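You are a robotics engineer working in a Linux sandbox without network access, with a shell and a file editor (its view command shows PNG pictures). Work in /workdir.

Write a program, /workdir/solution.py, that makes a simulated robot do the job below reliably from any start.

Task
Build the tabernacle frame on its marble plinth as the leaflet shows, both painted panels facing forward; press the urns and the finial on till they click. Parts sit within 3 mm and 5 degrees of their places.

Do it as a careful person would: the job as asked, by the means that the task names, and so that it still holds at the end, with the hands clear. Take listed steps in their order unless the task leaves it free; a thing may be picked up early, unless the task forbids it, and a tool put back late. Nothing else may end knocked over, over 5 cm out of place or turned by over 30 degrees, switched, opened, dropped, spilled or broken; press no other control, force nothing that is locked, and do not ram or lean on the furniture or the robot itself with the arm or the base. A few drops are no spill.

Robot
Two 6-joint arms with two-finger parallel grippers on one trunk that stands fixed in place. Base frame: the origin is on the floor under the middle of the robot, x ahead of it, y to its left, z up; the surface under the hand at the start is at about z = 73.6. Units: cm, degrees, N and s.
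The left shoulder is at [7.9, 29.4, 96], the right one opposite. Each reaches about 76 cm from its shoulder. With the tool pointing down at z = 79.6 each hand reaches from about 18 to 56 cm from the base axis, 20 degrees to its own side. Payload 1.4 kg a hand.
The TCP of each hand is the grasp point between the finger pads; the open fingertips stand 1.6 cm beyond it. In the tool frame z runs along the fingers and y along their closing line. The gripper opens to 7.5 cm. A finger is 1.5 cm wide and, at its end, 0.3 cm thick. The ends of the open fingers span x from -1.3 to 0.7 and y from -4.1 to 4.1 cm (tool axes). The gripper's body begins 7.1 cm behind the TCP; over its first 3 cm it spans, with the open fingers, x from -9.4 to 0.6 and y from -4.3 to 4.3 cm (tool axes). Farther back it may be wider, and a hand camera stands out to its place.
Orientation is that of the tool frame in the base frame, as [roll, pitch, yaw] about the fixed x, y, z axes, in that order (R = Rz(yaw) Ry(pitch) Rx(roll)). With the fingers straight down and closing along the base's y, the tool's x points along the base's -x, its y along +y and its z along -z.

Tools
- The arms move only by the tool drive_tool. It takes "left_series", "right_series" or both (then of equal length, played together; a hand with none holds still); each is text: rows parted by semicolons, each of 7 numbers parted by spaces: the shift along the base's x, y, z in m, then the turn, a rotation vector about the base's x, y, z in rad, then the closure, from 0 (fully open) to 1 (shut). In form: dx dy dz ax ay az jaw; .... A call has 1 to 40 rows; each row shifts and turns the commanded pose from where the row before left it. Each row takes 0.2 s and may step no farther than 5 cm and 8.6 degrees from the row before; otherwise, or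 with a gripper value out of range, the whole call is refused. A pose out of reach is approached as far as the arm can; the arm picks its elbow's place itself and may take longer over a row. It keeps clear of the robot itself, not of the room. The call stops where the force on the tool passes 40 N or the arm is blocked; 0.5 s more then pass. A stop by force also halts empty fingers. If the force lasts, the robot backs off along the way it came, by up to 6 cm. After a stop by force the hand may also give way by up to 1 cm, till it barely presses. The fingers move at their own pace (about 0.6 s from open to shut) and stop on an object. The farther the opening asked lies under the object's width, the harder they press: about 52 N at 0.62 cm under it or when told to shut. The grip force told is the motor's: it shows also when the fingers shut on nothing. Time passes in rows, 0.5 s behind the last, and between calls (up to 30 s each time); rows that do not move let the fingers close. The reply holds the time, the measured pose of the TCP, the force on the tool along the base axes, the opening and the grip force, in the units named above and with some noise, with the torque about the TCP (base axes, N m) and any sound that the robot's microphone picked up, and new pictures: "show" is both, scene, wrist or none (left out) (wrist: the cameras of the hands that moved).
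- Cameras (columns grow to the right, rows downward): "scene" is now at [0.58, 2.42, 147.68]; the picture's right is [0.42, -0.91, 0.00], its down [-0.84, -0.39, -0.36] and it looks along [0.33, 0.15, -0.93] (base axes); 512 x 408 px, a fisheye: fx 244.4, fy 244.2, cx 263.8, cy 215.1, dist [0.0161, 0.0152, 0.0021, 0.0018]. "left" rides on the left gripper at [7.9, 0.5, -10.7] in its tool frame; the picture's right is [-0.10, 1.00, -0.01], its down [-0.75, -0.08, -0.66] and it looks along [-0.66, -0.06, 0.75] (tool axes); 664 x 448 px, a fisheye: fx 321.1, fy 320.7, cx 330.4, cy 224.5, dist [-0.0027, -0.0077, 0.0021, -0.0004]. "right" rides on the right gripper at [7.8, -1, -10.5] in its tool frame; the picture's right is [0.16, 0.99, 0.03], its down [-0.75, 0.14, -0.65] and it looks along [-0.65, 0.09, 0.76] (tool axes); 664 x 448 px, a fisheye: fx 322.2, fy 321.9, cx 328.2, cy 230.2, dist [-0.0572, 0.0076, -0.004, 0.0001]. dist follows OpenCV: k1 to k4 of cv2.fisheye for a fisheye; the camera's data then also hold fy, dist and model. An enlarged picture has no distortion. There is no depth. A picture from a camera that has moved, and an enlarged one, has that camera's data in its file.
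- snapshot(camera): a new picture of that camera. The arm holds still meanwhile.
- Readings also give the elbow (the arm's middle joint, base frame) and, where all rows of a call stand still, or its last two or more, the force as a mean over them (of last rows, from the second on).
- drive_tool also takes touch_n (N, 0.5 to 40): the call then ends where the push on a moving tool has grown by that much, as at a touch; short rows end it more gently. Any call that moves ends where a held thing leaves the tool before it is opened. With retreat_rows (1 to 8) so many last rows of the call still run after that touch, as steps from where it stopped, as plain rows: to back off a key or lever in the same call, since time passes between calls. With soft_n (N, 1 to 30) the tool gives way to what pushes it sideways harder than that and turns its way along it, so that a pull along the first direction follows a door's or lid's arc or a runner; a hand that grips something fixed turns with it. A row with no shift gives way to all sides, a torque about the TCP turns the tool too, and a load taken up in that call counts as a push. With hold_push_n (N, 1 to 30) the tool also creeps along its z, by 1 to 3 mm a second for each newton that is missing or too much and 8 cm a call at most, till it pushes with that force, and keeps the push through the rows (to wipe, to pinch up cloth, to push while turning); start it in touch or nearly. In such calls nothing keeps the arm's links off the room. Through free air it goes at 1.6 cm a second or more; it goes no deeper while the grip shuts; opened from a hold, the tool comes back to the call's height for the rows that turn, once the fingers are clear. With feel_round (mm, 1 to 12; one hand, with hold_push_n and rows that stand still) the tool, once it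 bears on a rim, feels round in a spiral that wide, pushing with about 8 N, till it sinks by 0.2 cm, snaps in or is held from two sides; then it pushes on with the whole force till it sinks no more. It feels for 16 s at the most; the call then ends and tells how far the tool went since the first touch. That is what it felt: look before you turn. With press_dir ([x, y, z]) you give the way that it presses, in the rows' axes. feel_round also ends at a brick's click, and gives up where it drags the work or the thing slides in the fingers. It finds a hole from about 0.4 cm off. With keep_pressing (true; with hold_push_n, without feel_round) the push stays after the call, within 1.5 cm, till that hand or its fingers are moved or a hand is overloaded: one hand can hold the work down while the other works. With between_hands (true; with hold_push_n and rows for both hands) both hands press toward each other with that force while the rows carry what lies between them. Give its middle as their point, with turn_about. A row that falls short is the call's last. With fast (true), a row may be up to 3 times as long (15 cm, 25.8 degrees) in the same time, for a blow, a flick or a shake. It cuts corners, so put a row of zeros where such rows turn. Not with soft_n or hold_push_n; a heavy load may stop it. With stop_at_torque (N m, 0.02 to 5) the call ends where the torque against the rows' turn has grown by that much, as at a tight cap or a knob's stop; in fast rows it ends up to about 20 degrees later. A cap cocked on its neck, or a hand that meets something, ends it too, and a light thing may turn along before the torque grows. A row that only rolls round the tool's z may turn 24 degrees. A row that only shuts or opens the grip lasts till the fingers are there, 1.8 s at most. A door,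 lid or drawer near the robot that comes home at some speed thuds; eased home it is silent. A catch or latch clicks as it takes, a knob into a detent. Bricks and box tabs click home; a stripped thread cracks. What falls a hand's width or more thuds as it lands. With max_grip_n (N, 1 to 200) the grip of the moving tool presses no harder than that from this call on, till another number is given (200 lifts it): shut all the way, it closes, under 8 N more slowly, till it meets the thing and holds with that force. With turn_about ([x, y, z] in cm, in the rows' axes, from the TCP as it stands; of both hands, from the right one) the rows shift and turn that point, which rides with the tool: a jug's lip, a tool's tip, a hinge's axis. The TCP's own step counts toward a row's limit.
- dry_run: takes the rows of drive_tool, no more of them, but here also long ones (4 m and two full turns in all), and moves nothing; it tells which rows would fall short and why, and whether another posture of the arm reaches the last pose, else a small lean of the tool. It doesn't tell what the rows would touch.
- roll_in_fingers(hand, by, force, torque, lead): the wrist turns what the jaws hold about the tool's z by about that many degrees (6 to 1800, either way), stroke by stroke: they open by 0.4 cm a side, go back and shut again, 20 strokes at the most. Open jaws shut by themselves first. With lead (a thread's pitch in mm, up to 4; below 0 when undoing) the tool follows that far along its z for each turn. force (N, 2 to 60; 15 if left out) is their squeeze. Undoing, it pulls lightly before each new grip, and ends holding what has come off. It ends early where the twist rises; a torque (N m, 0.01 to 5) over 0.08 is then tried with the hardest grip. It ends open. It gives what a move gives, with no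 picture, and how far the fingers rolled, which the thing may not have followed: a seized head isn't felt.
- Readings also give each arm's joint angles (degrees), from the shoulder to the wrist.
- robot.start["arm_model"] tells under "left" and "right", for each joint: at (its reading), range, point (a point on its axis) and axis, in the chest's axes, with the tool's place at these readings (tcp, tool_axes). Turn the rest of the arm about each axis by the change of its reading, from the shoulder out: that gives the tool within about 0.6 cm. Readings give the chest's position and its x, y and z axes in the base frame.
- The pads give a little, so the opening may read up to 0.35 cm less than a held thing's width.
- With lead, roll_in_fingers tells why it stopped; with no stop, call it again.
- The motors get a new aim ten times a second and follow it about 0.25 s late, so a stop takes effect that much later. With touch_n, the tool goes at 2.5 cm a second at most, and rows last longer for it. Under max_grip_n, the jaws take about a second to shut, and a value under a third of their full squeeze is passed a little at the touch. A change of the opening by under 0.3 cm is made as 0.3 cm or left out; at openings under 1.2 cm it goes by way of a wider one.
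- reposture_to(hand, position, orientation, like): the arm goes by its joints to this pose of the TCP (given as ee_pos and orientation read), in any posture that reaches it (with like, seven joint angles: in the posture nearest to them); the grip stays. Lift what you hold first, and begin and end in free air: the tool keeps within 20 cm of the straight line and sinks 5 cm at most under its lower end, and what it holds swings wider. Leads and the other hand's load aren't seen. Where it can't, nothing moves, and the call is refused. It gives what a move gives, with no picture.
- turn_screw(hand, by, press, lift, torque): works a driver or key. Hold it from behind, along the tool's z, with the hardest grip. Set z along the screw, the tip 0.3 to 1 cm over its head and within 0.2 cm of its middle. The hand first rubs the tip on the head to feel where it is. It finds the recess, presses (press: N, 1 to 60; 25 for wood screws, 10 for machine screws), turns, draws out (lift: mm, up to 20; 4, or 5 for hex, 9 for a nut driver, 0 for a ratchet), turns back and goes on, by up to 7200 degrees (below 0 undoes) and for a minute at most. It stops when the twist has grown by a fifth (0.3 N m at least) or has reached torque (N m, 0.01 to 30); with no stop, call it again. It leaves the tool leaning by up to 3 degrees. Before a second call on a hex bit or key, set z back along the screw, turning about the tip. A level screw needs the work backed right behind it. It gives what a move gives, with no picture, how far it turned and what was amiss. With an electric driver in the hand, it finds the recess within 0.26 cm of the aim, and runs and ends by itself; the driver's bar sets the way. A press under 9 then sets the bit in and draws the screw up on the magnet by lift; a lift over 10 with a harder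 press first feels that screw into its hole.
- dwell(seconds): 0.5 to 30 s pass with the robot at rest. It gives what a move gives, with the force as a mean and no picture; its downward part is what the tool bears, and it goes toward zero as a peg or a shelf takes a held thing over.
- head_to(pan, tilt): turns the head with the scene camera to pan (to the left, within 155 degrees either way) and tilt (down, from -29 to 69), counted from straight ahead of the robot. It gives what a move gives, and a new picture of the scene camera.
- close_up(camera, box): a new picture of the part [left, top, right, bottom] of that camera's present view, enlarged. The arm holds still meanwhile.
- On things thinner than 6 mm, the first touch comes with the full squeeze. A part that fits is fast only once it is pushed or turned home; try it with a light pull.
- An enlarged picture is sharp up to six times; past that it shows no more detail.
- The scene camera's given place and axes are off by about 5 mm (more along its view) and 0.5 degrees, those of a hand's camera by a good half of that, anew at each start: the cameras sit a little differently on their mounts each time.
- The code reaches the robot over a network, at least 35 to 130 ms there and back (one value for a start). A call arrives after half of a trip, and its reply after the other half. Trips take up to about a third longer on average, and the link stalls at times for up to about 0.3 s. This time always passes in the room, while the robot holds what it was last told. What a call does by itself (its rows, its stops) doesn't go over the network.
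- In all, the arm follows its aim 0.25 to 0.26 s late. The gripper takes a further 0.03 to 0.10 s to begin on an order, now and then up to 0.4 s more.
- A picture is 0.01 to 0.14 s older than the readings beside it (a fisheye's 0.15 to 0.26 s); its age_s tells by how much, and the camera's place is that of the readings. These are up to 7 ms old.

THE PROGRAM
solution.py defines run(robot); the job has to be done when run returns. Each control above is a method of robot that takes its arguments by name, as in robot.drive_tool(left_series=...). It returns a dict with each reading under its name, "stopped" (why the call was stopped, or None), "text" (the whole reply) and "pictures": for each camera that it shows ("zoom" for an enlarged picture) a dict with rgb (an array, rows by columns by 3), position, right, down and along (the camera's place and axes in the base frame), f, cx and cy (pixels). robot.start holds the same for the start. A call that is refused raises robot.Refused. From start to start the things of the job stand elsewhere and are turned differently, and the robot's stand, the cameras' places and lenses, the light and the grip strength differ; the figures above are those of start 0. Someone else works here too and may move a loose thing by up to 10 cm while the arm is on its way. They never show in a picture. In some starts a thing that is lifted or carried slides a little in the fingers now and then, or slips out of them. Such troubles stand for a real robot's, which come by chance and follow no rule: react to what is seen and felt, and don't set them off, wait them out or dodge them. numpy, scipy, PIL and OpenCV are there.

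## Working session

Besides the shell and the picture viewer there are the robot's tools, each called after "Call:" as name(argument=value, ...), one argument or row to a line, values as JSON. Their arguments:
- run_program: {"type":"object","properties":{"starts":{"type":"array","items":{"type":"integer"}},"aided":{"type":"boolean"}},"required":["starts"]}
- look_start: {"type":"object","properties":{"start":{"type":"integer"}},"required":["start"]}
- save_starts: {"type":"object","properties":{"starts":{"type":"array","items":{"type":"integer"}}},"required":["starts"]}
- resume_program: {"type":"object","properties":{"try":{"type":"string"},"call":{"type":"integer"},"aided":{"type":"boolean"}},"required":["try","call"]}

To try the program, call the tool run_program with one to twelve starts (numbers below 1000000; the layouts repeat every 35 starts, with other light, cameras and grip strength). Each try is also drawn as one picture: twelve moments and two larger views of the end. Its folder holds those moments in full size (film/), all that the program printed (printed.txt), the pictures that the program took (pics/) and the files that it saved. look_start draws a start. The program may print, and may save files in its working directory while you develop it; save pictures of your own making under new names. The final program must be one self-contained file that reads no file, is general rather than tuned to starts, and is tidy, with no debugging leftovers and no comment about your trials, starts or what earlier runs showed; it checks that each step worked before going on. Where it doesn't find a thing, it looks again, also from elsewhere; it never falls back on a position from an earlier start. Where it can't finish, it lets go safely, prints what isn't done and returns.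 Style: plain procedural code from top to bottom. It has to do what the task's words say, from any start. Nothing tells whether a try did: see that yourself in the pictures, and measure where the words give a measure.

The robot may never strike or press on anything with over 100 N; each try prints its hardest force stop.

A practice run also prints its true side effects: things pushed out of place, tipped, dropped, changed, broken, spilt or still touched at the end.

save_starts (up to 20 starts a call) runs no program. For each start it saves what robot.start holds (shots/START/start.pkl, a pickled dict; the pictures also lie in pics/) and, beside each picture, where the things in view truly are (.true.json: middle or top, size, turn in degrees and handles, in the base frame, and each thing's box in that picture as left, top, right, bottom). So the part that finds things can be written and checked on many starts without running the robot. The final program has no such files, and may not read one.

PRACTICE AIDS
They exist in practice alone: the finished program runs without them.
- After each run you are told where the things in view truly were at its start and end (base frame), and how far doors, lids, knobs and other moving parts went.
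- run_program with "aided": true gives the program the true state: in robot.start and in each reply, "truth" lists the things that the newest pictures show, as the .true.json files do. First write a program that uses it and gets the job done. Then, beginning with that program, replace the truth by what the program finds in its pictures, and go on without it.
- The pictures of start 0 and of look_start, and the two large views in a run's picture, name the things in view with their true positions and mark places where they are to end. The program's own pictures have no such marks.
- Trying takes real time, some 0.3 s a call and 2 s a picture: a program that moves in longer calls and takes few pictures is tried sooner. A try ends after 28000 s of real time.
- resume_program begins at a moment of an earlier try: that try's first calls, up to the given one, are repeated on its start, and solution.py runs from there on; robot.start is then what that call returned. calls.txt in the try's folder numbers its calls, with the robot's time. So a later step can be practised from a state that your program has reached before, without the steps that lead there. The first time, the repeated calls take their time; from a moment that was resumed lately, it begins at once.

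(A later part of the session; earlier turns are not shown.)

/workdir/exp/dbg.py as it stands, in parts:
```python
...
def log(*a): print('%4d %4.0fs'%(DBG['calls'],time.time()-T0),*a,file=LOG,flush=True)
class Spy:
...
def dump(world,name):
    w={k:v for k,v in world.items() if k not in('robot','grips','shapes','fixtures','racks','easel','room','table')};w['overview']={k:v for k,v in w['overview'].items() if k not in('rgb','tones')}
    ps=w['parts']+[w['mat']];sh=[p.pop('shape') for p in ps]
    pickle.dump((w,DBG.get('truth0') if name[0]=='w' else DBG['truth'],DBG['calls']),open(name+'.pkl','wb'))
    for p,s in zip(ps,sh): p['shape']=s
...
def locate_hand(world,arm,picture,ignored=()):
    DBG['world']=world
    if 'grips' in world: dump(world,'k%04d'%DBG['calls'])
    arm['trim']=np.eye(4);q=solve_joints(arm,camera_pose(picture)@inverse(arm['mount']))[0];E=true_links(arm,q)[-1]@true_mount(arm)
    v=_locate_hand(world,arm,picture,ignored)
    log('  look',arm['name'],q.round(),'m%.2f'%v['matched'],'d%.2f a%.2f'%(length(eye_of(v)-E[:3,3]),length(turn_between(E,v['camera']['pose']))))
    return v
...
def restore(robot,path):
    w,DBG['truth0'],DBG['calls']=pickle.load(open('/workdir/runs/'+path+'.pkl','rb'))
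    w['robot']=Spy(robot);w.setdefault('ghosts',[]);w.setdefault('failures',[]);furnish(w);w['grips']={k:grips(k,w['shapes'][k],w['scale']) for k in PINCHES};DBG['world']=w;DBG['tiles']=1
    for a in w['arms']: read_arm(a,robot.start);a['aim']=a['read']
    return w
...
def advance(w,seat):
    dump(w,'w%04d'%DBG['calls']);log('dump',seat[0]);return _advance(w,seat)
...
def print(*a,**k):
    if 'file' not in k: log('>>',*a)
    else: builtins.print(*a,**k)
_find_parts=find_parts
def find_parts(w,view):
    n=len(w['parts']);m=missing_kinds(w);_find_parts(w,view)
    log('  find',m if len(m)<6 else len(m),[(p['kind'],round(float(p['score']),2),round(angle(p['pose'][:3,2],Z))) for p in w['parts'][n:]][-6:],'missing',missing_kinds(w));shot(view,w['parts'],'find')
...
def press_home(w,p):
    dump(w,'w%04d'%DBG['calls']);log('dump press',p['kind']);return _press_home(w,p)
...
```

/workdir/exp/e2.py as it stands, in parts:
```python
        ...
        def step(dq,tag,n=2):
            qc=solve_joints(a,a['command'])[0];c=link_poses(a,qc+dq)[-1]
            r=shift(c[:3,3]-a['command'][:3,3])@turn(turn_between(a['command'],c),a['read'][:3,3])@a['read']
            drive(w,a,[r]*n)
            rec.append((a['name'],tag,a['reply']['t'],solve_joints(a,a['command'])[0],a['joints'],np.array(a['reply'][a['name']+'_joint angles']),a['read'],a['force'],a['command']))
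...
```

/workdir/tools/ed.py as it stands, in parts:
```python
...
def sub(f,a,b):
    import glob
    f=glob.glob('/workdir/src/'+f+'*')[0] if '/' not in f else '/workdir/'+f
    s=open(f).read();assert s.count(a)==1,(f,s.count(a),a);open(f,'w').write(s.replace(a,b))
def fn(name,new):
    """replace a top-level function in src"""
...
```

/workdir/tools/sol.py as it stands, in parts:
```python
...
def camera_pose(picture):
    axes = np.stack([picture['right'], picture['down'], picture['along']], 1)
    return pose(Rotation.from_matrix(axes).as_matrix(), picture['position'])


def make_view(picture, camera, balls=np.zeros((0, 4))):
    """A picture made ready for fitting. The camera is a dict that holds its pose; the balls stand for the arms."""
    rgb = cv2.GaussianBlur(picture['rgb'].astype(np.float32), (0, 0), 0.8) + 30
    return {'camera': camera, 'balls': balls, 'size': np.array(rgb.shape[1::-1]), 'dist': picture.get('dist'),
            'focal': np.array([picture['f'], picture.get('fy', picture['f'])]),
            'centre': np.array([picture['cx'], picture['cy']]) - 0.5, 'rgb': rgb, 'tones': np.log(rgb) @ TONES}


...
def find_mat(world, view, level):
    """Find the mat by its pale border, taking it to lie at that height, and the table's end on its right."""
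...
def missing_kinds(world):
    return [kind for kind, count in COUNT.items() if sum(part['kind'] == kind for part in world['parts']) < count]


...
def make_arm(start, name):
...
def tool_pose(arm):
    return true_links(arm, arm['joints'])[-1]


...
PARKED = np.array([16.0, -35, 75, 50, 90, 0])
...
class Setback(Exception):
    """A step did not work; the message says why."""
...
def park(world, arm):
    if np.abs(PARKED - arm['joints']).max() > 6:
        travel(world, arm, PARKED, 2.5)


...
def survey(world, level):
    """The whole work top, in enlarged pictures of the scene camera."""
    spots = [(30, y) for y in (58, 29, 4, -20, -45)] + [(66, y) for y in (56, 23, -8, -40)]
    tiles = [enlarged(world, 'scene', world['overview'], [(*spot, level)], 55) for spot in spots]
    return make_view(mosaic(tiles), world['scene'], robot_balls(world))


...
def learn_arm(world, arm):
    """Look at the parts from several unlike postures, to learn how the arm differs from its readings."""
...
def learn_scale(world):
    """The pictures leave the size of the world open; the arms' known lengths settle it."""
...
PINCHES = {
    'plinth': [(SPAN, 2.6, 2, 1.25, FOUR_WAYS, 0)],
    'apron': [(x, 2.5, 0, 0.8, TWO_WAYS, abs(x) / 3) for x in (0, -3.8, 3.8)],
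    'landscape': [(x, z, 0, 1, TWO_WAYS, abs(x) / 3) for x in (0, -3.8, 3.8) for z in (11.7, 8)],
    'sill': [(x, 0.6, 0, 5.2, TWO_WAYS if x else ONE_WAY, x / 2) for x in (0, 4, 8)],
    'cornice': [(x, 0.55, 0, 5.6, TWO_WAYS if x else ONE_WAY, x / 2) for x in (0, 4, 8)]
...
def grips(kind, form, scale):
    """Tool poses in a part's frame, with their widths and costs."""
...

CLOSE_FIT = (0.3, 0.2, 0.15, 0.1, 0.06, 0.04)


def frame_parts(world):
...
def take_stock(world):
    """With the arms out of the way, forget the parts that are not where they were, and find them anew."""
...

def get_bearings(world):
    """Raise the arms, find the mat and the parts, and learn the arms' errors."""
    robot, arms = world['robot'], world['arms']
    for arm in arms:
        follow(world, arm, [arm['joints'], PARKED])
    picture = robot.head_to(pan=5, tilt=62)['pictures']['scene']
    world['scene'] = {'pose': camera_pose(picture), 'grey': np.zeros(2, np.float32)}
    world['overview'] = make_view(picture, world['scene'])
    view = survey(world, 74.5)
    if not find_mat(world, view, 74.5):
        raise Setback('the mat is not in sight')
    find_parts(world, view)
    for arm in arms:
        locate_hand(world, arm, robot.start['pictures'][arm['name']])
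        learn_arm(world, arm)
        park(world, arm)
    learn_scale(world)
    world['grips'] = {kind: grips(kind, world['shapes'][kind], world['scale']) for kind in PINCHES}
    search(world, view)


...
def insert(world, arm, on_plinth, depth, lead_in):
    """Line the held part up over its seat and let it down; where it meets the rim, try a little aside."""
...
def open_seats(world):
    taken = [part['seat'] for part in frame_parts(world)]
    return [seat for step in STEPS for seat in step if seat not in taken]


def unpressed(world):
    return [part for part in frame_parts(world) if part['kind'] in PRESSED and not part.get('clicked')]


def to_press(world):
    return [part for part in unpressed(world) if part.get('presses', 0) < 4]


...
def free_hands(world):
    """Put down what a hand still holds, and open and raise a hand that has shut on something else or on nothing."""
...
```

```bash
cd /workdir && cat src/65_move.py src/70_look.py
```

```text
# ---------------------------------------------------------------- moving

PARKED = np.array([16.0, -35, 75, 50, 90, 0])
CM_PER_DEGREE = np.array([0.8, 0.8, 0.7, 0.4, 0.3, 0.2])


class Setback(Exception):
    """A step did not work; the message says why."""


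def other_arm(world, arm):
    return without(world['arms'], arm)[0]


def present_balls(arm):
    return arm_balls(arm, arm['joints'], arm['width'])


def robot_balls(world):
    return np.vstack([present_balls(arm) for arm in world['arms']])


def obstacles(world, *ignored):
    return without(blockers(world) + world['room'] + world['ghosts'], *ignored)


def arm_gaps(arm, balls, things, most):
    """The distance of each ball beyond the shoulder from the things; the camera's also from its own arm."""
    found = gaps(balls[:, 3:], things, most)
    to_camera = length(balls[:, :15, :3] - balls[:, -1:, :3]) - balls[:, :15, 3] - balls[:, -1:, 3]
    found[:, -1] = np.minimum(found[:, -1], to_camera.min(1))
    return found


def clearance(world, arm, joints, most):
    held = arm['held']
    balls = arm_balls(arm, joints, max(arm['width'], arm['opening']))
    if held:
        points = np.vstack([held['shape']['edges'][::5, :3], held['shape']['skin'][::13, :3]])
        load = placed_balls(true_links(arm, joints)[-1] @ held['in_hand'], table(points, 0.1))
        balls = np.concatenate([balls[:, :-1], load, balls[:, -1:]], 1)
    return np.minimum(arm_gaps(arm, balls, obstacles(world, held), most).min(1),
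                      ball_gaps(balls, present_balls(other_arm(world, arm)), most + 2).min(1) - 2)


def waypoints(world, arm, ends):
    """Joint angles that a path might pass: back and up from its ends, then at random ever wider around it."""
    tools, chance, count = true_links(arm, ends)[-1], world['chance'], 500
    retreats = np.vstack([shift(up * Z) @ tools @ shift(-back * Z) for back in (0, 3, 7, 13) for up in (0, 3, 7, 13)])
    scattered = ends[0] + np.clip(chance.uniform(-0.3, 1.3, (count, 1)), 0, 1) * (ends[1] - ends[0])
    scattered += chance.normal(size=(count, 6)) * np.linspace(2, 25, count)[:, None] / np.sqrt(CM_PER_DEGREE)
    joints = np.clip(np.vstack([joints_for(arm, retreats[2:])[0], scattered]),
                     np.maximum(arm['limits'][:, 0] + 3, [-90, -90, arm['crook'] + 12, -90, 20, -180]),
                     np.minimum(arm['limits'][:, 1] - 3, [120, 120, 170, 90, 160, 180]))
    return joints[wrist_reach(arm, joints) > 7]


def joint_distances(first, second):
    return cdist(np.atleast_2d(first) * CM_PER_DEGREE, np.atleast_2d(second) * CM_PER_DEGREE)


def joint_line(a, b):
    return np.linspace(a, b, int(joint_distances(a, b)[0, 0] / 1.2) + 3)


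def shortest_path(world, arm, nodes, free):
    """A short way from the first node to the second that is free throughout and keeps the hand low."""
    heights = link_poses(arm, nodes)[-1][:, 2, 3] - world['mat']['pose'][2, 3]
    costs, checked = (joint_distances(nodes, nodes) + 5) * (1 + np.add.outer(heights, heights) / 100), set()
    for _ in range(len(nodes)):
        total, before = dijkstra(costs, indices=0, return_predecessors=True)
        if np.isinf(total[1]):
            break
        route = [1]
        while route[0]:
            route.insert(0, before[route[0]])
        for a, b in (pair for pair in zip(route, route[1:]) if pair not in checked):
            if not free(joint_line(nodes[a], nodes[b])).all():
                costs[a, b] = costs[b, a] = 0
                break
            checked.add((a, b))
        else:
            return list(nodes[route])
    return None


def winding_path(ends, nodes, free):
    """Any free way between the ends, found by growing a tree of routes from each toward the nodes."""
    trees = [[[end]] for end in ends]

    def grow(tree, node):
        route = tree[joint_distances([route[-1] for route in tree], node).argmin()]
        line = joint_line(route[-1], node)
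        count = np.append(free(line), False).argmin()
        tree.append(route + [node if count == len(line) else line[count * 2 // 3]])
        return count == len(line)

    for node, side in itertools.product(nodes, (0, 1)):
        grow(trees[side], node)
        if grow(trees[1 - side], trees[side][-1][-1]):
            route, kept = trees[0][-1] + trees[1][-1][-2::-1], [0]
            while kept[-1] < len(route) - 1:
                kept.append(max(k for k in range(kept[-1] + 1, len(route))
                                if k == kept[-1] + 1 or free(joint_line(route[kept[-1]], route[k])).all()))
            return [route[k] for k in kept]
    return None


def plan_path(world, arm, goal, wanted):
    """Joint angles that lead to the goal, with the wanted margin to everything or as much of it as can be had."""
    ends = np.array([arm['joints'], goal])
    at_ends = clearance(world, arm, ends, wanted + 1) - 0.15
    for margin in (wanted, 0.6 * wanted, 0.4):

        def free(joints):
            needed = (at_ends + margin / 15 * joint_distances(joints, ends)).min(1)
            return clearance(world, arm, joints, margin + 0.1) >= np.minimum(needed, margin)

        nodes = waypoints(world, arm, ends)
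        nodes = nodes[free(nodes)]
        path = shortest_path(world, arm, np.vstack([ends, nodes[:120]]), free) or winding_path(ends, nodes, free)
        if path:
            return path
    raise Setback('no clear way for the %s arm' % arm['name'])


def wrist_reach(arm, joints):
    links = link_poses(arm, joints)
    return dot(links[4][..., :3, 3] - arm['foot'], links[0][..., :3, 0])


def between(start, end, shares):
    offset, twist = (end - start)[:3, 3], turn_between(start, end)
    return [shift(share * offset) @ turn(share * twist, start[:3, 3]) @ start for share in shares]


def rows_for(start, end, jaw):
    offset, twist = (end - start)[:3, 3], turn_between(start, end)
    count = int(max(length(offset) / 4.9, length(twist) / 8.5)) + 1
    return [' '.join('%.6f' % v for v in [*offset / 100 / count, *np.radians(twist) / count, jaw])] * count


def drive(world, arm, readings, touching=False, **options):
    """Command the arm so that, unhindered, it would give these readings.

    The arm's aim is the reading that its command stands for; after a move in free air that is the actual one.
    """
    robot, jaw = world['robot'], 1 - arm['opening'] / FULL_OPENING
    rows = [row for a, b in zip([arm['aim'], *readings], readings) for row in rows_for(a, b, jaw)]
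    for first in range(0, len(rows), 40):
        try:
            reply = robot.drive_tool(**{arm['name'] + '_series': '; '.join(rows[first:first + 40])}, **options)
        except robot.Refused as why:
            raise Setback('a move of the %s arm was refused: %s' % (arm['name'], why))
        for each in world['arms']:
            read_arm(each, reply)
        arm['aim'] = readings[-1] if touching and not reply['stopped'] else arm['read']
        sound = re.search('heard:.*(snap|click|pop)', reply['text'])
        if sound and arm['pressed']:
            arm['pressed']['clicked'] = sound[1] != 'pop'
        if reply['stopped']:
            raise Setback('the %s arm was %s' % (arm['name'], reply['stopped']))


def eased(readings_at, stride):
    """Readings along a way given as a function of 0 to 1, with a gentle start and end."""
    rough = readings_at(np.linspace(0, 1, 9))
    rows = 8 * max(max(length(b[:3, 3] - a[:3, 3]) / stride, length(turn_between(a, b)) / 7) for a, b in zip(rough, rough[1:]))
    share = np.linspace(0, 1, int(1.5 * rows) + 3)[1:]
    return list(readings_at(share * share * (3 - 2 * share)))


def follow(world, arm, path):
    readings = [reading for a, b in zip(path, path[1:]) for reading in
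                eased(lambda share: link_poses(arm, a + share[:, None] * (b - a))[-1], 3 if arm['held'] else 4.4)]
    drive(world, arm, readings + readings[-1:])


def travel(world, arm, goal, margin=1.5):
    arm['trim'] = np.eye(4)
    if np.abs(goal - arm['joints']).max() > 1.5:
        follow(world, arm, plan_path(world, arm, goal, margin))


def travel_to(world, arm, tool, margin=1.5):
    arm['trim'] = np.eye(4)
    travel(world, arm, joints_for(arm, tool)[0], margin)


def park(world, arm):
    if np.abs(PARKED - arm['joints']).max() > 6:
        travel(world, arm, PARKED, 2.5)


def readings_for(arm, tools):
    joints, room = joints_for(arm, np.array([tool_pose(arm), *tools]))
    if room[1:].min() < min(room[0], 0) - 2:
        raise Setback('the %s arm cannot reach that far' % arm['name'])
    return link_poses(arm, joints[1:] + arm['joints'] - joints[0])[-1]


def glide(world, arm, tool, stride=1.5, touching=False):
    """Move the tool on a straight line."""
    start, end = arm['aim'], readings_for(arm, [tool])[0]
    drive(world, arm, eased(lambda shares: between(start, end, shares), stride) + [end, end], touching)


def home_in(world, arm, tool, within):
    """Go to a nearby pose, and make up for what the joints' friction leaves."""
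    misses = [(tool - tool_pose(arm))[:3, 3]]
    while length(misses[-1]) > within and len(misses) < (5 if length(misses[-1]) > 0.5 else 4):
        glide(world, arm, tool)
        misses.append((tool - tool_pose(arm))[:3, 3])
        if len(misses) > 2 and misses[-1] @ unit(misses[-2]) > max(0.8, 0.6 * length(misses[-2])):
            arm['aim'] = shift(sum(misses[1:])) @ arm['aim']
            glide(world, arm, tool_pose(arm))
            raise Setback('the %s hand is held up' % arm['name'])


def swoop(world, arm, tool, aside):
    """Rise to one side, then come straight down to a pose; from there the tool goes on downward without swerving."""
    across, roll = unit(np.cross(Z, tool[:3, 3] - arm['foot'])), -2 * arm['side'] * np.sign(arm['joints'][5] - 45)
    top = shift(2 * Z + aside + np.copysign(0.6, across @ aside + 1e-6) * across) @ tool @ turn(roll * Z)
    rising = [shift(aside + height * Z) @ tool for height in (0.3, 1)]
    sinking = [shift(height * Z + np.clip(height - 0.45, 0, 0.8) * aside) @ tool
               for height in (2, 1.7, 1.3, 0.9, 0.55, 0.3, 0.1, 0, 0)]
    drive(world, arm, readings_for(arm, rising + [top, top] + sinking))


def wiggle(world, arm, tool):
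    """Shake the tool about a pose in a narrowing spiral."""
    offsets = np.linspace(0.5, 0, 13)[:, None] * np.resize(compass(4), (13, 3))
    drive(world, arm, readings_for(arm, [shift(offset) @ tool for offset in [*offsets, 0 * Z]]), touching=True)


def set_opening(world, arm, opening, **options):
    arm['opening'] = float(np.clip(opening, 0, FULL_OPENING))
    drive(world, arm, [arm['aim']] * 3, **options)

# ---------------------------------------------------------------- looking

DOWN = turn(180 * Y)
ATTITUDES = np.array([turn(-tilt * Y) @ turn(swing * X) @ DOWN @ turn(roll * Z) for tilt in range(-15, 91, 15)
                      for swing in range(-50, 51, 25) for roll in range(-100, 101, 25)])


def enlarged(world, name, view, points, least=20):
    """A picture of the square that holds these points in a camera's view."""
    pixels = project(view, points)
    half = min(max(np.ptp(pixels, axis=0).max() / 2, least), view['size'].min() / 2 - 1)
    centre = np.clip((pixels.min(0) + pixels.max(0)) / 2, half, view['size'] - half)
    box = [int(v) for v in (*(centre - half), *(centre + half))]
    return world['robot'].close_up(camera=name, box=box)['pictures']['zoom']


def survey(world, level):
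    """The whole work top, in enlarged pictures of the scene camera."""
    spots = [(30, y) for y in (58, 29, 4, -20, -45)] + [(66, y) for y in (56, 23, -8, -40)]
    tiles = [enlarged(world, 'scene', world['overview'], [(*spot, level)], 55) for spot in spots]
    return make_view(mosaic(tiles), world['scene'], robot_balls(world))


def landmarks(world, *ignored):
    return without(world['parts'] + [world['mat'], world['racks']], *ignored, *(arm['held'] for arm in world['arms']))


def without_fingers(balls):
    return balls[balls[:, 3] > FINGER[:, 3].max()]


def glance(world, part, things):
    """An enlarged view of a part from the scene camera, in a list that is empty if the part is hidden."""
    camera, balls, middle = dict(world['scene']), without_fingers(robot_balls(world)), middle_of(part)
    if seen_contour(dict(world['overview'], balls=balls), part, things)[2].sum() < 20:
        return []
    around = middle + (part['shape']['radius'] + 3) * compass(4) @ camera['pose'][:3, :3].T
    view = make_view(mosaic([enlarged(world, 'scene', world['overview'], around, 35)], 1200), camera, balls)
    fit([view], landmarks(world, part), things, [freedom([camera], middle, 0.1, 0.1)], (0.15, 0.1, 0.07, 0.04))
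    return [view]


def locate_hand(world, arm, picture, ignored=()):
    """Find where a hand's camera truly was, from the known things in its picture, and learn from that."""
    arm['trim'] = np.eye(4)
    joints = solve_joints(arm, camera_pose(picture) @ inverse(arm['mount']))[0]
    expected = true_links(arm, joints)[-1] @ true_mount(arm)
    camera = {'grey': arm['grey']}
    view, own_balls = make_view(picture, camera), arm_balls(arm, joints, arm['width'])
    targets, things = landmarks(world, *ignored), blockers(world)

    def put_camera(at):
        camera['pose'] = at
        view['balls'] = np.vstack([placed_balls(at @ inverse(expected), own_balls),
                                   present_balls(other_arm(world, arm))])

    least_doubt, tried = max(1.2 * 0.6 ** len(arm['sightings']), 0.2), [(0.55, expected, np.eye(6))]
    for doubt, swings in ((least_doubt, (9, 3) if least_doubt > 0.2 else ()), (0.6, ()), (0.8, (5, 2))):
        put_camera(expected)
        for degrees in swings:
            swing_into_line(view, targets, things, degrees * doubt)
            put_camera(camera['pose'])
        free = freedom([camera], eye_of(view), 1.5 * doubt, 3 * doubt)
        spreads = np.geomspace(1.5 * doubt, 0.05, 10 if doubt > 0.2 else 6)
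        certainty = inverse(fit([view], targets, things, [free], spreads)) - 0.999 * np.eye(6)
        noise = 4 * free['basis'] @ inverse(certainty) @ free['basis'].T
        matched, shown = agreement([view], targets, things)
        tried.append((matched * (shown > 100) - 0.03 * (doubt != least_doubt), camera['pose'], noise))
        if best(tried)[0] > 0.72:
            break
    view['matched'], seen, noise = best(tried)
    model_noise = np.diag(np.repeat([0.6, 0.016], 3) * least_doubt) ** 2
    belief = model_noise @ inverse(model_noise + noise)
    step = belief @ np.append((seen - expected)[:3, 3], np.radians(turn_between(expected, seen)))
    put_camera(shift(step[:3]) @ turn(np.degrees(step[3:]), expected[:3, 3]) @ expected)
    view['play'] = np.linalg.cholesky(belief @ noise)
    if seen is not expected:
        weight = inverse(np.linalg.cholesky(noise + np.diag(np.repeat([0.04, 0.0015], 3) ** 2)))
        arm['sightings'].append({'pose': seen, 'joints': joints, 'weight': weight})
        calibrate(arm)
    return view


def camera_freedom(view, *riders):
    """The play that is left in the pose of a hand's camera."""
    return {'members': [view['camera'], *riders], 'centre': eye_of(view), 'basis': view['play']}


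def look(world, arm, ignored=()):
    """A view from a hand; afterwards the hand's pose agrees with it."""
    picture = world['robot'].snapshot(camera=arm['name'])['pictures'][arm['name']]
    view = locate_hand(world, arm, picture, ignored)
    arm['read'] = camera_pose(picture) @ inverse(arm['mount'])
    arm['joints'] = solve_joints(arm, arm['read'])[0]
    trim_to(arm, view['camera'])
    return view


def trim_to(arm, camera):
    arm['trim'] = camera['pose'] @ inverse(tool_pose(arm) @ true_mount(arm)) @ arm['trim']
    carry_along(arm)


def viewpoint(world, arm, points, distances, cost, margin=2.0, ignored=()):
    """The cheapest joint angles from which the hand's camera shows the points, with that cost."""
    centre, mount = points.mean(0), true_mount(arm)
    tools = shift(centre) @ turn(heading(centre - arm['foot']) * Z) @ ATTITUDES
    tools = np.vstack([tools @ shift(-moved(mount, far * unit(Z - 0.3 * Y))) for far in distances])
    joints, room = joints_for(arm, tools)
    usable = (room > 8) & (wrist_reach(arm, joints) > 10)
    joints, eyes = joints[usable], (tools[usable] @ mount)[:, :3, 3]
    costs, found = cost(joints, eyes), [(np.inf, None)]
    for k in np.argsort(costs):
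        if costs[k] > found[-1][0]:
            break
        balls = np.vstack([arm_balls(arm, joints[k], arm['width']), present_balls(other_arm(world, arm))])
        total = costs[k] + 10 * hidden(eyes[k], points, without(blockers(world), *ignored), balls).mean()
        if total < found[-1][0] and clearance(world, arm, joints[[k]], margin + 1) > margin:
            found.append((total, joints[k]))
    return found[-1]


def learn_arm(world, arm):
    """Look at the parts from several unlike postures, to learn how the arm differs from its readings."""
    for _ in range(12):
        if len(arm['sightings']) >= 7:
            return
        middles = np.array([middle_of(part) for part in world['parts']])
        known = np.array([s['joints'] for s in arm['sightings']] + [arm['joints']])
        step = 45 + 20 * len(arm['sightings'])

        def novelty(joints, eyes):
            return np.abs(cdist(joints * [2, 1, 1, 1, 1, 0.6], known * [2, 1, 1, 1, 1, 0.6]).min(1) - step) / 10

        spots = moved(world['mat']['pose'], [(x, -10, 3) for x in (-28, -10, 10, 28)])
        spots = [spot for spot in spots if (length(middles - spot) < 22).sum() > 2]
        cost, joints = min((viewpoint(world, arm, spot[None], (26, 33, 40), novelty, 3.5) for spot in spots),
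                           key=lambda entry: entry[0])
        if joints is None:
            break
        travel(world, arm, joints, 3.5)
        look(world, arm)
    raise Setback('the %s hand cannot find its bearings' % arm['name'])


def learn_scale(world):
    """The pictures leave the size of the world open; the arms' known lengths settle it."""
    eye = world['scene']['pose'][:3, 3]

    def misses(values):
        grown = [[dict(s, pose=shift(values[0] * (s['pose'][:3, 3] - eye)) @ s['pose']) for s in arm['sightings']]
                 for arm in world['arms']]
        return np.concatenate([values[:1] / 0.02, *map(misfits, world['arms'], values[1:].reshape(2, -1), grown)])

    for arm in world['arms']:
        arm['trim'] = np.eye(4)
    guess = np.concatenate([[0], *(arm['errors'] for arm in world['arms'])])
    rescale(world, 1 + least_squares(misses, guess, x_scale='jac', ftol=1e-4).x[0])
    for arm in world['arms']:
        calibrate(arm)
```

```bash
cd /workdir && cat src/00_head.py src/60_arm.py src/62_body.py && cat tools/build.py tools/sum.py tools/lg.sh tools/ed.py
```

```text
"""Build the tabernacle frame on its plinth with two soft arms.

Lengths are in cm and angles in degrees. A pose is a 4 x 4 matrix in the base frame.
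"""
import itertools
import re

import cv2
import numpy as np
from scipy import ndimage
from scipy.optimize import least_squares
from scipy.sparse.csgraph import dijkstra
from scipy.spatial import ConvexHull, cKDTree
from scipy.spatial.distance import cdist
from scipy.spatial.transform import Rotation


# ---------------------------------------------------------------- arms
# An arm's true pose differs from its readings. The model of that difference has 22 numbers:
# shift and turn of the foot, six joint offsets, four sags, shift and turn of the camera's mount.
# What the latest picture shows beyond that model is the trim, which holds till the arm travels on.

ERROR_SPREAD = np.repeat([2.5, 1.5, 3.0, 0.4, 0.3, 0.4], [3, 3, 6, 4, 3, 3])
STIFFNESS = np.repeat([122, 17.5], 3)  # N cm per degree
FULL_OPENING = 7.5


def make_arm(start, name):
    model = start['arm_model'][name]
    real = length(np.array(model['axis'])) > 0.5
    point, axis, at = (np.array(model[key])[real] for key in ('point', 'axis', 'at'))
    tool_axes = np.array(model['tool_axes'])
    upper, fore = point[2] - point[1], point[3] - point[2]
    drop = point[4] - point[3] - dot(point[4] - point[3], axis[4]) * axis[4]
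    arm = {'name': name, 'side': np.sign(axis[0][2]), 'limits': np.array(model['range'])[real],
           'foot': np.array([*point[0][:2], point[1][2]]) + start['chest position'],
           'links': [length((point[1] - point[0])[:2]), length(upper), length(fore), length(drop)],
           'crook': at[2] - angle(upper, fore), 'tip': tool_axes @ (model['tcp'] - point[3] - drop),
           'errors': np.zeros(22), 'trim': np.eye(4), 'sightings': [], 'held': None, 'pressed': None,
           'opening': FULL_OPENING, 'grey': np.zeros(2, np.float32)}
    read_arm(arm, start)
    arm['aim'] = arm['read']
    arm['mount'] = inverse(arm['read']) @ camera_pose(start['pictures'][name])
    return arm


def read_arm(arm, reply):
    name = arm['name']
    axes = Rotation.from_euler('xyz', reply[name + '_orientation'], degrees=True).as_matrix()
    arm['read'] = pose(axes, reply[name + '_ee_pos'])
    arm['joints'] = solve_joints(arm, arm['read'])[0]
    arm['width'] = reply[name + '_grip_width']
    arm['force'] = np.array(reply.get(name + '_mean force', reply[name + '_wrist_force']))
    carry_along(arm)


def carry_along(arm):
    if arm['held']:
        arm['held']['pose'] = tool_pose(arm) @ arm['held']['in_hand']


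def hinge(offset, axis, degrees):
    """Poses that shift and then turn about a coordinate axis, one for each angle."""
    matrix = np.tile(shift(offset), np.shape(degrees) + (1, 1))
    i, j = (axis + 1) % 3, (axis + 2) % 3
    matrix[..., i, i] = matrix[..., j, j] = np.cos(np.radians(degrees))
    matrix[..., j, i] = np.sin(np.radians(degrees))
    matrix[..., i, j] = -matrix[..., j, i]
    return matrix


def link_poses(arm, joints):
    """Poses of the six links and of the tool, as the readings would give them."""
    (out, upper, fore, drop), side, q = arm['links'], arm['side'], np.moveaxis(joints, -1, 0)
    steps = [hinge(arm['foot'], 2, side * q[0]), hinge(out * X, 1, q[1]), hinge(upper * Z, 1, q[2] - arm['crook']),
             hinge(fore * Z, 1, q[3] + arm['crook']), hinge(drop * Z, 0, side * (q[4] - 90)),
             hinge(0 * Z, 2, side * q[5]), shift(arm['tip'])]
    return list(itertools.accumulate(steps, np.matmul))


def solve_joints(arm, tools):
    """Joint angles at which the readings give these tool poses, and the cosine of the elbow's bend."""
    (out, upper, fore, drop), side = arm['links'], arm['side']
    x, z = tools[..., :3, 0], tools[..., :3, 2]
    wrist = tools[..., :3, 3] - tools[..., :3, :3] @ arm['tip'] - arm['foot']
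    radial = unit(wrist * [1, 1, 0])
    swing = np.arcsin(np.clip(dot(z, np.cross(Z, radial)), -1, 1))
    pitch = np.pi - np.arctan2(dot(z, radial), -z[..., 2])
    far, high = dot(wrist, radial) - out - drop * np.sin(pitch), wrist[..., 2] - drop * np.cos(pitch)
    stretch = (far ** 2 + high ** 2 - upper ** 2 - fore ** 2) / (2 * upper * fore)
    bend = np.arccos(np.clip(stretch, -1, 1))
    shoulder = np.arctan2(far, high) - np.arctan2(fore * np.sin(bend), upper + fore * np.cos(bend))
    elbow = bend + np.radians(arm['crook'])
    unrolled = radial * np.cos(pitch)[..., None] - Z * np.sin(pitch)[..., None]
    roll = np.arctan2(dot(np.cross(unrolled, x), z), dot(unrolled, x))
    joints = [side * np.radians(heading(radial)), shoulder, elbow, pitch - shoulder - elbow,
              np.pi / 2 - side * swing, side * roll]
    return np.degrees(np.stack(joints, -1)), stretch


def joint_errors(arm, joints, errors):
    links = link_poses(arm, joints)
    weight = links[5][..., :3, 3] + 4 * links[5][..., :3, 2]
    wrong = np.zeros(np.shape(joints)) + errors[6:12]
    for k, axis, lever in ((1, 1, 30), (2, 1, 30), (3, 1, 12), (4, 0, 12)):
        torque = np.cross(weight - links[k][..., :3, 3], -Z)
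        wrong[..., k] += errors[11 + k] * dot(torque, links[k][..., :3, axis]) / lever
    return wrong


def foot_error(arm, errors):
    return arm['trim'] @ shift(errors[:3]) @ turn(errors[3:6], arm['foot'])


def true_links(arm, joints, errors=None):
    errors = arm['errors'] if errors is None else errors
    foot = foot_error(arm, errors)
    return [foot @ link for link in link_poses(arm, joints + joint_errors(arm, joints, errors))]


def true_mount(arm, errors=None):
    errors = arm['errors'] if errors is None else errors
    return arm['mount'] @ shift(errors[16:19]) @ turn(errors[19:22])


def tool_pose(arm):
    return true_links(arm, arm['joints'])[-1]


def joints_for(arm, tools):
    """Joint readings that truly put the tool at these poses, and the degrees left to the nearest limit."""
    joints, stretch = solve_joints(arm, inverse(foot_error(arm, arm['errors'])) @ tools)
    joints = joints - joint_errors(arm, joints - arm['errors'][6:12], arm['errors'])
    room = np.minimum(joints - arm['limits'][:, 0], arm['limits'][:, 1] - joints).min(-1)
    room = np.minimum(room, joints[..., 2] - arm['crook'] - 8)
    return joints, np.where(stretch < 1, room, -90)


def overdrive(arm, joints, points):
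    """Degrees by which the joints' command must lead for each newton that presses down at a point of the hand."""
    torques = [dot(np.cross(points - link[..., :3, 3], -Z), link[..., :3, axis]) * (1 if axis == 1 else arm['side'])
               for link, axis in zip(true_links(arm, joints), (2, 1, 1, 1, 0, 2))]
    return np.stack(torques, -1) / STIFFNESS


def misfits(arm, errors, sightings):
    """How far the model's camera poses lie from those that the pictures gave, in units of their noise.

    Sightings from much the same posture count as one.
    """
    seen, joints, weights = (np.array([s[key] for s in sightings]) for key in ('pose', 'joints', 'weight'))
    model = true_links(arm, joints, errors)[-1] @ true_mount(arm, errors)
    turns = Rotation.from_matrix(seen[:, :3, :3] @ model[:, :3, :3].transpose(0, 2, 1)).as_rotvec()
    misses = np.einsum('nij,nj->ni', weights, np.hstack([seen[:, :3, 3] - model[:, :3, 3], turns]))
    discount = (1 + dot(misses, misses) / 16) ** 0.3 * np.sqrt((cdist(joints, joints) < 12).sum(1))
    return np.append(misses / discount[:, None], errors / ERROR_SPREAD)


def calibrate(arm):
    arm['trim'] = np.eye(4)
    arm['errors'] = least_squares(lambda errors: misfits(arm, errors, arm['sightings']), arm['errors'],
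                                  x_scale=ERROR_SPREAD, ftol=1e-3).x

# ---------------------------------------------------------------- clearance
# The arms are covered with balls (x, y, z, radius); the fingers' balls are tight, the others generous.

def beads(a, b, radius, count):
    return table(np.linspace(a, b, count), radius)


def finger_balls():
    rows = []
    for z in (1.52, 1.25, 0.85, 0.35, -0.3, -1.1, -2, -3.2, -4.6, -6):
        low, high, thick = (np.interp(z, FINGER_SECTIONS[:, 0], column) for column in FINGER_SECTIONS.T[1:])
        rows.append(beads((low + thick / 2, thick / 2, z), (high - thick / 2, thick / 2, z), thick / 2, 4))
    return np.vstack(rows)


# Along a finger: z, its range in x, and its thickness.
FINGER_SECTIONS = np.array([(-6, -9.2, 1.1, 3), (-4.8, -8.5, 1.1, 3), (-3.4, -4.4, 1, 2.9), (-2, -3.2, 0.95, 2),
                            (0, -1.6, 0.75, 1.1), (1.7, -0.55, 0.55, 0.3)])
FINGER_SHAPES = {side: shape([piece([np.array([(x, side * y, z) for z, low, high, thick in FINGER_SECTIONS
                                               for x in (low, high) for y in (0, thick)])])]) for side in ENDS}
FINGER = finger_balls()
PALM = np.vstack([beads((-8.2, y, -8), (-0.6, y, -8), 2.1, 4) for y in (-2.8, -0.9, 0.9, 2.8)]
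                 + [beads((-7.4, 0, -11.5), (-4.4, 0, -11.5), 3.7, 2)])
LINK_BALLS = [beads(-5 * Z, 0 * Z, 5.5, 2), beads(4 * Z, 26.4 * Z, 5.2, 6), beads((-5.8, 0, 1.4), 25.2 * Z, 4.4, 7),
              np.vstack([beads((-3, 0, 3.5), (-7.5, 0, 7.4), 4, 3)]), beads(-Z, 2 * Z, 3.9, 2)]


def placed_balls(poses, balls):
    centres = balls[:, :3] @ np.swapaxes(poses[..., :3, :3], -1, -2) + poses[..., None, :3, 3]
    return np.concatenate([centres, np.broadcast_to(balls[:, 3:], centres.shape[:-1] + (1,))], -1)


def hand_balls(arm, opening):
    finger = FINGER + [0, opening / 2, 0, 0]
    camera = moved(arm['mount'], -1.0 * Z)
    return np.vstack([finger, finger * [1, -1, 1, 1], PALM, beads((0, 0, -11.3), camera, 1.1, 6), [[*camera, 2.5]]])


def arm_balls(arm, joints, opening):
    links = true_links(arm, joints)
    return np.concatenate([placed_balls(link, balls) for link, balls in zip(links, LINK_BALLS)]
                          + [placed_balls(links[-1], hand_balls(arm, opening))], -2)


def gaps(balls, things, most):
    """Each ball's distance from the nearest of the things, or the given most if that is less."""
    centres, radii = np.ascontiguousarray(balls.reshape(-1, 4)[:, :3].T), balls[..., 3].ravel()
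    found = np.full(len(radii), float(most))
    low, high = centres - radii - most, centres + radii + most
    for thing in things:
        form, corners = thing['shape'], moved(thing['pose'], thing['shape']['corners'])
        overlap = (low < corners.max(0)[:, None]) & (high > corners.min(0)[:, None])
        near = np.flatnonzero(overlap[0] & overlap[1] & overlap[2])
        local = thing['pose'][:3, :3].T @ (centres[:, near] - thing['pose'][:3, 3:])
        for planes, box in zip(form['planes'], form['boxes'][..., None]) if len(near) else ():
            apart = np.sqrt((np.maximum(np.maximum(box[0] - local, local - box[1]), 0) ** 2).sum(0))
            nearer = np.flatnonzero(apart - radii[near] < found[near])
            by_planes = (planes[:, :3] @ local[:, nearer] + planes[:, 3:]).max(0)
            apart = np.where(by_planes > 0, np.maximum(by_planes, apart[nearer]), by_planes)
            found[near[nearer]] = np.minimum(found[near[nearer]], apart - radii[near[nearer]])
    return found.reshape(balls.shape[:-1])


def ball_gaps(balls, others, most):
    flat = balls.reshape(-1, 4)
    apart, nearest = cKDTree(others[:, :3]).query(flat[:, :3], distance_upper_bound=most + 11)
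    return np.minimum(apart - np.append(others[:, 3], 0)[nearest] - flat[:, 3], most).reshape(balls.shape[:-1])
import glob,sys,re
def source(extra=()):
    s='\n'.join(open(f).read().rstrip('\n')+'\n' for f in sorted(glob.glob('/workdir/src/*.py')))
    if not extra: s=re.sub(r'^ *(log|shot)\(.*\n','',s,flags=re.M)
    for e in extra: s+='\n\n'+open(e).read()
    return s
if __name__=='__main__':
    open('/workdir/solution.py','w').write(source(sys.argv[1:]))
    open('/workdir/tools/sol.py','w').write(source())
import sys,re,glob
for d in sorted(sum([glob.glob('/workdir/runs/'+a+'*') for a in sys.argv[1:]],[])):
    out=d.split('/')[-1]+':';asides=[];last=''
    for l in open(d+'/log.txt'):
        last=l;t=l[11:].strip();n=l[:4].strip()
        if t.startswith('=='):
            f=t.split();out+=' %s%s/%s%s'%('' if f[4]=='True' else '+',f[1][:5],f[3][0],'p' if float(f[5][1:])<.81 and f[1]!='apron' else '');asides=[]
        elif t.startswith('hov'):
            a=t.split(']')[0]
            if a not in asides:
                if asides: out+='*'
                asides.append(a)
        elif t.startswith('wig'): out+='~'
        elif t.startswith('>>'): out+='\n   [%s %s]'%(n,t[3:110])
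        elif t.startswith('!'):
            m=re.search(r'heard: ([^\']*)',t);out+=' <%s %s>'%(n,m.group(1) if m else t[2:60]) if not t.startswith('! stopped') else ''
        elif t.startswith('press'): out=re.sub(r' P\d+( <[^>]*>)?$',r'\1',out)+' P'+t.split()[1]
        elif t.startswith('find'): out+=' {%s miss %s}'%(n,t.split('missing')[1].strip(" []").replace("'",''))
        elif t.startswith('held'):
            v=[float(x) for x in re.findall(r'-?\d+\.\d*',t)]
            if max(map(abs,v[1:4]))>.25 or v[0]<.7: out+='(%s m%.2f s%.1f)'%(n,v[0],max(map(abs,v[1:4])))
    print(out,'\n  END',last[:100].strip())
# lg.sh RUN from to [all]
f=/workdir/runs/$1/log.txt
if [ -n "$4" ]; then awk -v a=$2 -v b=$3 '$1>=a && $1<=b' $f | cut -c1-5,11-200; else awk -v a=$2 -v b=$3 '$1>=a && $1<=b' $f | grep -v -e '  d [lr] ' -e '  views' | cut -c1-5,11-200; fi
import re
def sub(f,a,b):
    import glob
    f=glob.glob('/workdir/src/'+f+'*')[0] if '/' not in f else '/workdir/'+f
    s=open(f).read();assert s.count(a)==1,(f,s.count(a),a);open(f,'w').write(s.replace(a,b))
def fn(name,new):
    """replace a top-level function in src"""
    import glob
    for f in glob.glob('/workdir/src/*.py'):
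        s=open(f).read();m=re.search(r'^def %s\(.*?(?=\n\n\n|\Z)'%name,s,re.S|re.M)
        if m:
            t=s[:m.start()]+new.strip('\n')+s[m.end():] if new.strip() else s[:m.start()]+s[m.end():].lstrip('\n')
            open(f,'w').write(t.rstrip('\n')+'\n');return
    raise KeyError(name)
```

```bash
cd /workdir/tools && cat > /tmp/e.py <<'EOF'
from ed import *
fn('get_bearings','''
def get_bearings(world, pan):
    """With the arms raised, find the mat and the parts, and learn the arms' errors."""
    robot = world['robot']
    picture = robot.head_to(pan=pan, tilt=62)['pictures']['scene']
    world['parts'], world['scene'] = [], {'pose': camera_pose(picture), 'grey': np.zeros(2, np.float32)}
    world['overview'] = make_view(picture, world['scene'])
    view = survey(world, ROUGH_LEVEL)
    if not find_mat(world, view, ROUGH_LEVEL):
        raise Setback('the mat is not in sight')
    find_parts(world, view)
    for arm in world['arms']:
        arm['sightings'] = []
        locate_hand(world, arm, robot.start['pictures'][arm['name']])
        try:
            learn_arm(world, arm)
        finally:
            park(world, arm)
    learn_scale(world)
    world['grips'] = {kind: grips(kind, world['shapes'][kind], world['scale']) for kind in PINCHES}
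''')
sub('82',"CLOSE_FIT = (0.3, 0.2, 0.15, 0.1, 0.06, 0.04)\n","CLOSE_FIT = (0.3, 0.2, 0.15, 0.1, 0.06, 0.04)\nROUGH_LEVEL = 74.5\n")
fn('build','''
def attempt(step, *arguments):
    """Do a step, and tell whether it worked."""
    try:
        step(*arguments)
    except (Setback, ValueError) as why:
        print('Setback:', why)
        return False
    return True


def carry_on(world, unsure):
    if unsure:
        free_hands(world)
        take_stock(world)
    if to_press(world):
        press_home(world, to_press(world)[0])
    elif open_seats(world):
        advance(world, open_seats(world)[0])


def work_left(world):
    return 2 * len(open_seats(world)) + len(to_press(world))


def build(world):
    """Fill the seats in the leaflet's order. After a setback and at the end, see how things stand."""
    least_left, fruitless, unsure = work_left(world), 0, bool(missing_kinds(world))
    while fruitless < 14:
        last_look = not work_left(world)
        unsure = not attempt(carry_on, world, unsure or last_look)
        if last_look and not unsure and not work_left(world):
            return
        fruitless = 0 if work_left(world) < least_left else fruitless + 1 + unsure
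        least_left = min(work_left(world), least_left)


def withdraw(world):
    """Leave the hands empty and clear of the work."""
    any(attempt(free_hands, world) for _ in range(3))
    for arm in world['arms']:
        if arm['held']:
            attempt(touch_down, world, arm, (tool_pose(arm) - world['table']['pose'])[2, 3])
        any(attempt(park, world, arm) for _ in range(2))


def run(robot):
    world = {'robot': robot, 'arms': [make_arm(robot.start, name) for name in ('left', 'right')], 'parts': [],
             'ghosts': [], 'failures': [], 'rearward': X, 'chance': np.random.default_rng(0)}
    raised = all(attempt(follow, world, arm, [arm['joints'], PARKED]) for arm in world['arms'])
    if raised and any(attempt(get_bearings, world, pan) for pan in (5, -3, 13)):
        build(world)
        withdraw(world)
    undone = ['the %s is not in place' % seat[0] for seat in open_seats(world)]
    undone += ['the %s has not clicked on' % part['kind'] for part in unpressed(world)]
    print('Not done: ' + '; '.join(undone) if undone else 'The frame is built.')
''')
EOF
python /tmp/e.py && cd .. && cat > exp/e3.py <<'EOF'
RESUME=None
_run=run
def run(robot):
    if RESUME:
        w=restore(robot,RESUME);build(w);withdraw(w)
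    else: _run(Spy(robot));w=DBG['world']
    log('open',open_seats(w))
    dump(w,'w%04d'%DBG['calls'])
_get_bearings=get_bearings
def get_bearings(w,*a): DBG['world']=w;return _get_bearings(w,*a)
EOF
python - <<'EOF'
import sys;sys.path.insert(0,'/workdir/tools')
from ed import *
sub('exp/dbg.py',"    if 'file' not in k: log('>>',*a)\n","    if 'file' not in k:\n        log('>>',*a)\n        if isinstance(a[-1],ValueError): log('>> CRASH',traceback.format_exc())\n")
sub('exp/dbg.py',"a['aim']=a['read']","a['aim']=a['read'];a.setdefault('pressed',None)")
EOF
sed -n 1,124p src/25_kit.py
```

```text
Traceback (most recent call last):
  File "/tmp/e.py", line 1, in <module>
    from ed import *
ModuleNotFoundError: No module named 'ed'
sed: can't read src/25_kit.py: No such file or directory
```

```bash
cd /workdir && PYTHONPATH=tools python /tmp/e.py && cat > exp/e3.py <<'EOF'
RESUME=None
_run=run
def run(robot):
    if RESUME:
        w=restore(robot,RESUME);build(w);withdraw(w)
    else: _run(Spy(robot));w=DBG['world']
    log('open',open_seats(w))
    dump(w,'w%04d'%DBG['calls'])
_get_bearings=get_bearings
def get_bearings(w,*a): DBG['world']=w;return _get_bearings(w,*a)
EOF
grep -n "CRASH\|setdefault('pressed" exp/dbg.py; cat src/25_kit.py
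```

```text
40:    for a in w['arms']: read_arm(a,robot.start);a['aim']=a['read'];a.setdefault('pressed',None)
67:        if isinstance(a[-1],ValueError): log('>> CRASH',traceback.format_exc())

# ---------------------------------------------------------------- the kit
# Nominal sizes. Each part's origin is the middle of its foot, x runs along the frame, -y is the front.

ENDS = (-1, 1)
SPAN, URN_SPAN, TENON_SPAN, HOLE = 7.5, 8.3, 3.4, 0.44


def peg(foot, top, x=0.0):
    return turned([(0.4, foot), (0.4, top - 0.265), (0.245, top)], PLAIN, x)


def painting(wide, forward, foot, top, paint):
    corners = [(-wide / 2, -forward, foot), (wide / 2, -forward, foot), (wide / 2, -forward, top), (-wide / 2, -forward, top)]
    return piece(patches=marking(corners, -Y, paint)['patches'])


def kit_pieces():
    gable = [(6.4, 0), (6.4, 0.7), (1.05, 3.6), (-1.05, 3.6), (-6.4, 0.7), (-6.4, 0)]
    field = [(4.72, 0.63), (0.3, 2.95), (-0.3, 2.95), (-4.72, 0.63)]
    return {
        'plinth': [block(22, 7.5, 0, 2, MARBLE, 0.05), marking(rectangle(10.94, 0.87, 2), Z)]
        + [block(1.25, 1.25, 2, 3.2, PLAIN, 0.12, end * SPAN) for end in ENDS],
        'landscape': [block(10.6, 1, 0, 13.1, GOLD, 0.05), painting(9.6, 0.5, 2.5, 12.6, PLAIN),
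                      painting(8.6, 0.5, 10.2, 12.2, SKY)],
        'sill': [block(20.6, 5.2, 0, 1.2, GOLD, 0.1), marking(rectangle(10.84, 1.19, 1.2), Z)]
        + [bore(HOLE, 1.2, end * SPAN) for end in ENDS] + [bore(HOLE, 0, end * SPAN, -1) for end in ENDS],
        'cornice': [block(21.4, 5.6, 0, 1, GOLD, 0.1)]
        + [block(0.8, 0.8, 1, 1.8, PLAIN, 0.12, end * TENON_SPAN) for end in ENDS]
        + [bore(HOLE, 1, end * URN_SPAN) for end in ENDS] + [bore(HOLE, 0, end * URN_SPAN, -1) for end in ENDS],
        'frieze': [block(19, 3.8, 0, 2.2, BLUE, 0.1)] + [peg(2.2, 4.1, end * URN_SPAN) for end in ENDS]
        + [bore(HOLE, 0, end * SPAN, -1) for end in ENDS] + [painting(19, end * 1.9, 0, 2.2, PLAIN) for end in ENDS],
        'pediment': [prism([(x, 1.2, z) for x, z in gable], -2.4 * Y, GOLD, 0.08), peg(3.6, 4.5)]
        + [marking([(x, end * 1.21, z) for x, z in field], end * Y, BLUE) for end in ENDS],
        'apron': [block(10.8, 0.8, 0, 3.55, GOLD, 0.05), painting(10.4, 0.4, 0.2, 3.35, BLUE)],
        'column': [turned([(1.06, 0), (0.92, 9.2)], RED), peg(9.2, 11.7), bore(HOLE, 0, up=-1)],
        'pedestal': [block(3.8, 3.8, 0, 3, BLUE, 0.1), peg(3, 5)]
        + [marking([1.91 * n + 1.5 * Z + 1.15 * v for v in (Z, np.cross(Z, n), -Z, np.cross(n, Z))], n, GOLD)
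           for n in compass(4)],
        'capital': [turned([(1.03, 0), (1.03, 0.82)], GOLD), block(3, 3, 0.82, 1.6, GOLD, 0.08),
                    bore(HOLE, 1.6), bore(HOLE, 0, up=-1)],
        'base': [turned([(1.52, 0), (1.52, 0.77), (1.3, 0.91), (1.42, 1.23), (1.28, 1.6)], GOLD), peg(1.6, 2.5),
                 bore(HOLE, 0, up=-1)],
        'urn': [turned([(1.04, 0), (1.04, 0.91), (0.85, 1.2), (1.19, 1.9), (1.19, 2.58), (0.69, 2.89), (0.27, 3.5)],
                       GOLD), bore(0.4, 0, up=-1)],
        'finial': [turned([(0.91, 0), (0.91, 0.97), (1, 1.4), (0.86, 2.09), (0.19, 2.97)], RED), bore(0.4, 0, up=-1)],
    }


# How many there are of each kind, and in how many turns about z it looks the same (0: round).
COUNT = dict(plinth=1, landscape=1, sill=1, cornice=1, frieze=1, pediment=1, apron=1,
             column=2, pedestal=2, capital=2, base=2, urn=2, finial=1)
FOLDS = dict(plinth=2, landscape=1, sill=2, cornice=2, frieze=2, pediment=2, apron=1,
             column=0, pedestal=4, capital=4, base=0, urn=0, finial=0)

# The turns from upright in which each kind can rest, the likeliest first.
RESTS = dict(plinth=[0 * X], landscape=[0 * X, 90 * X, -90 * X], sill=[0 * X, 180 * X, 90 * X],
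             cornice=[0 * X, 90 * X, 162 * X], frieze=[0 * X, 90 * X], pediment=[0 * X, 90 * X],
             apron=[0 * X, 90 * X, -90 * X], column=[0 * X, 91 * Y], pedestal=[0 * X, 90 * Y],
             capital=[0 * X, 180 * Y, 90 * Y], base=[0 * X, 92 * Y, 139 * Y], urn=[86 * Y, 0 * X],
             finial=[86 * Y, 0 * X])

MAT_SIZE, MAT_THICKNESS, MAT_BORDER = np.array([105.7, 53.7]), 0.83, 0.5


def mat_pieces():
    racks = [block(1.31, 0.74, 0, high, PLAIN, 0, x + i * span, y + j * gap)
             for x, y, span, gap, high in ((0, 3.03, 4, 0.84, 1), (32.95, 3.52, 3.8, 0.93, 1.6))
             for i in ENDS for j in ENDS]
    studs = [block(0.6, 0.6, 0, 0.65, PLAIN, 0.15, x, -4.73) for x in (27.47, 34.45)]
    border = marking(rectangle(*MAT_SIZE - 2 * MAT_BORDER, 0), Z)
    return [block(*MAT_SIZE, -MAT_THICKNESS, 0, PLAIN), border], racks + studs


def bulk(*boxes):
    """A shape that only hides and collides, from boxes given by their ranges in x, y and z."""
    return shape([piece([np.array(list(itertools.product(*box)), float) for box in boxes])])


def furnish(world):
    """Build the shapes at the world's scale, and put the fixtures where the mat is."""
    scale, mat, at = world['scale'], world['mat'], world['mat']['pose']
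    world['shapes'] = {kind: shape(pieces, scale) for kind, pieces in kit_pieces().items()}
    for part in world['parts']:
        part['shape'] = world['shapes'][part['kind']]
    mat['shape'], racks = (shape(pieces, scale) for pieces in mat_pieces())
    mat['shape']['edges'] = mat['shape']['edges'][::7]
    world['racks'] = {'shape': racks, 'pose': at}
    wedge = [(x, y, z) for x in (-21.1, 21.1) for y, z in ((-0.2, 0), (16.5, 0), (14.8, 26.6), (16.5, 26.6))]
    world['easel'] = {'shape': shape([piece([np.array(wedge)])]), 'pose': at @ shift(7.2 * scale * Y)}
    crossbar = {'shape': bulk(((-10, 17), (-43, 43), (78, 86.3))), 'pose': np.eye(4)}
    world['fixtures'] = [world['racks'], world['easel'], crossbar]
    world['table'] = {'shape': bulk(((-150, 150), (-45, 90), (-20, -MAT_THICKNESS * scale))), 'pose': at}
    left, rear, right = -MAT_SIZE[0] * scale / 2 - 10, MAT_SIZE[1] * scale / 2 + 4, world['wall'] * scale
    beyond = [((right, 150), (-120, 60), (-20, 150)), ((-100, 100), (rear, 90), (-20, 150)),
              ((-150, left), (0, 60), (-20, 40)), ((-150, left), (-45, 0), (-20, 4))]
    mast = {'shape': bulk(((-14, 0), (-6, 6), (80, 160)), ((-14, 7), (-9, 9), (138, 160))), 'pose': np.eye(4)}
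    world['room'] = [world['table'], mast] + [{'shape': bulk(box), 'pose': at} for box in beyond]


def rescale(world, ratio):
    """Grow the world about the scene camera, which sees no difference."""
    eye = world['scene']['pose'][:3, 3]
    for item in world['parts'] + [world['mat']] + [seen for arm in world['arms'] for seen in arm['sightings']]:
        item['pose'] = shift((ratio - 1) * (item['pose'][:3, 3] - eye)) @ item['pose']
    world['scale'] *= ratio
    furnish(world)


def blockers(world):
    return world['parts'] + world['fixtures'] + [world['mat']]


def beyond_mat(world, points):
    """How far outside the mat's ends and its long sides the points lie."""
    return np.abs(moved(inverse(world['mat']['pose']), points)[..., :2]) - MAT_SIZE * world['scale'] / 2


def settled(world, form, axes, place):
    """The pose of a shape let down with its middle over a place, till it touches the mat or the table."""
    at = pose(axes, place - axes @ form['middle'])
    points = moved(at, np.vstack([form['corners'], form['skin'][:, :3]]))
    floor = world['mat']['pose'][2, 3] - MAT_THICKNESS * world['scale'] * (beyond_mat(world, points).max(1) > 0)
    return shift((floor - points[:, 2]).max() * Z) @ at
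```

```bash
cd /workdir && python tools/build.py exp/dbg.py exp/e3.py && python -m pyflakes tools/sol.py 2>/dev/null; python -c "
import sys;sys.path.insert(0,'tools');import sol;print('ok')"; df -h /workdir | tail -1
```

```text
ok
/dev/vda        252G  4.3G   77G   6% /
```

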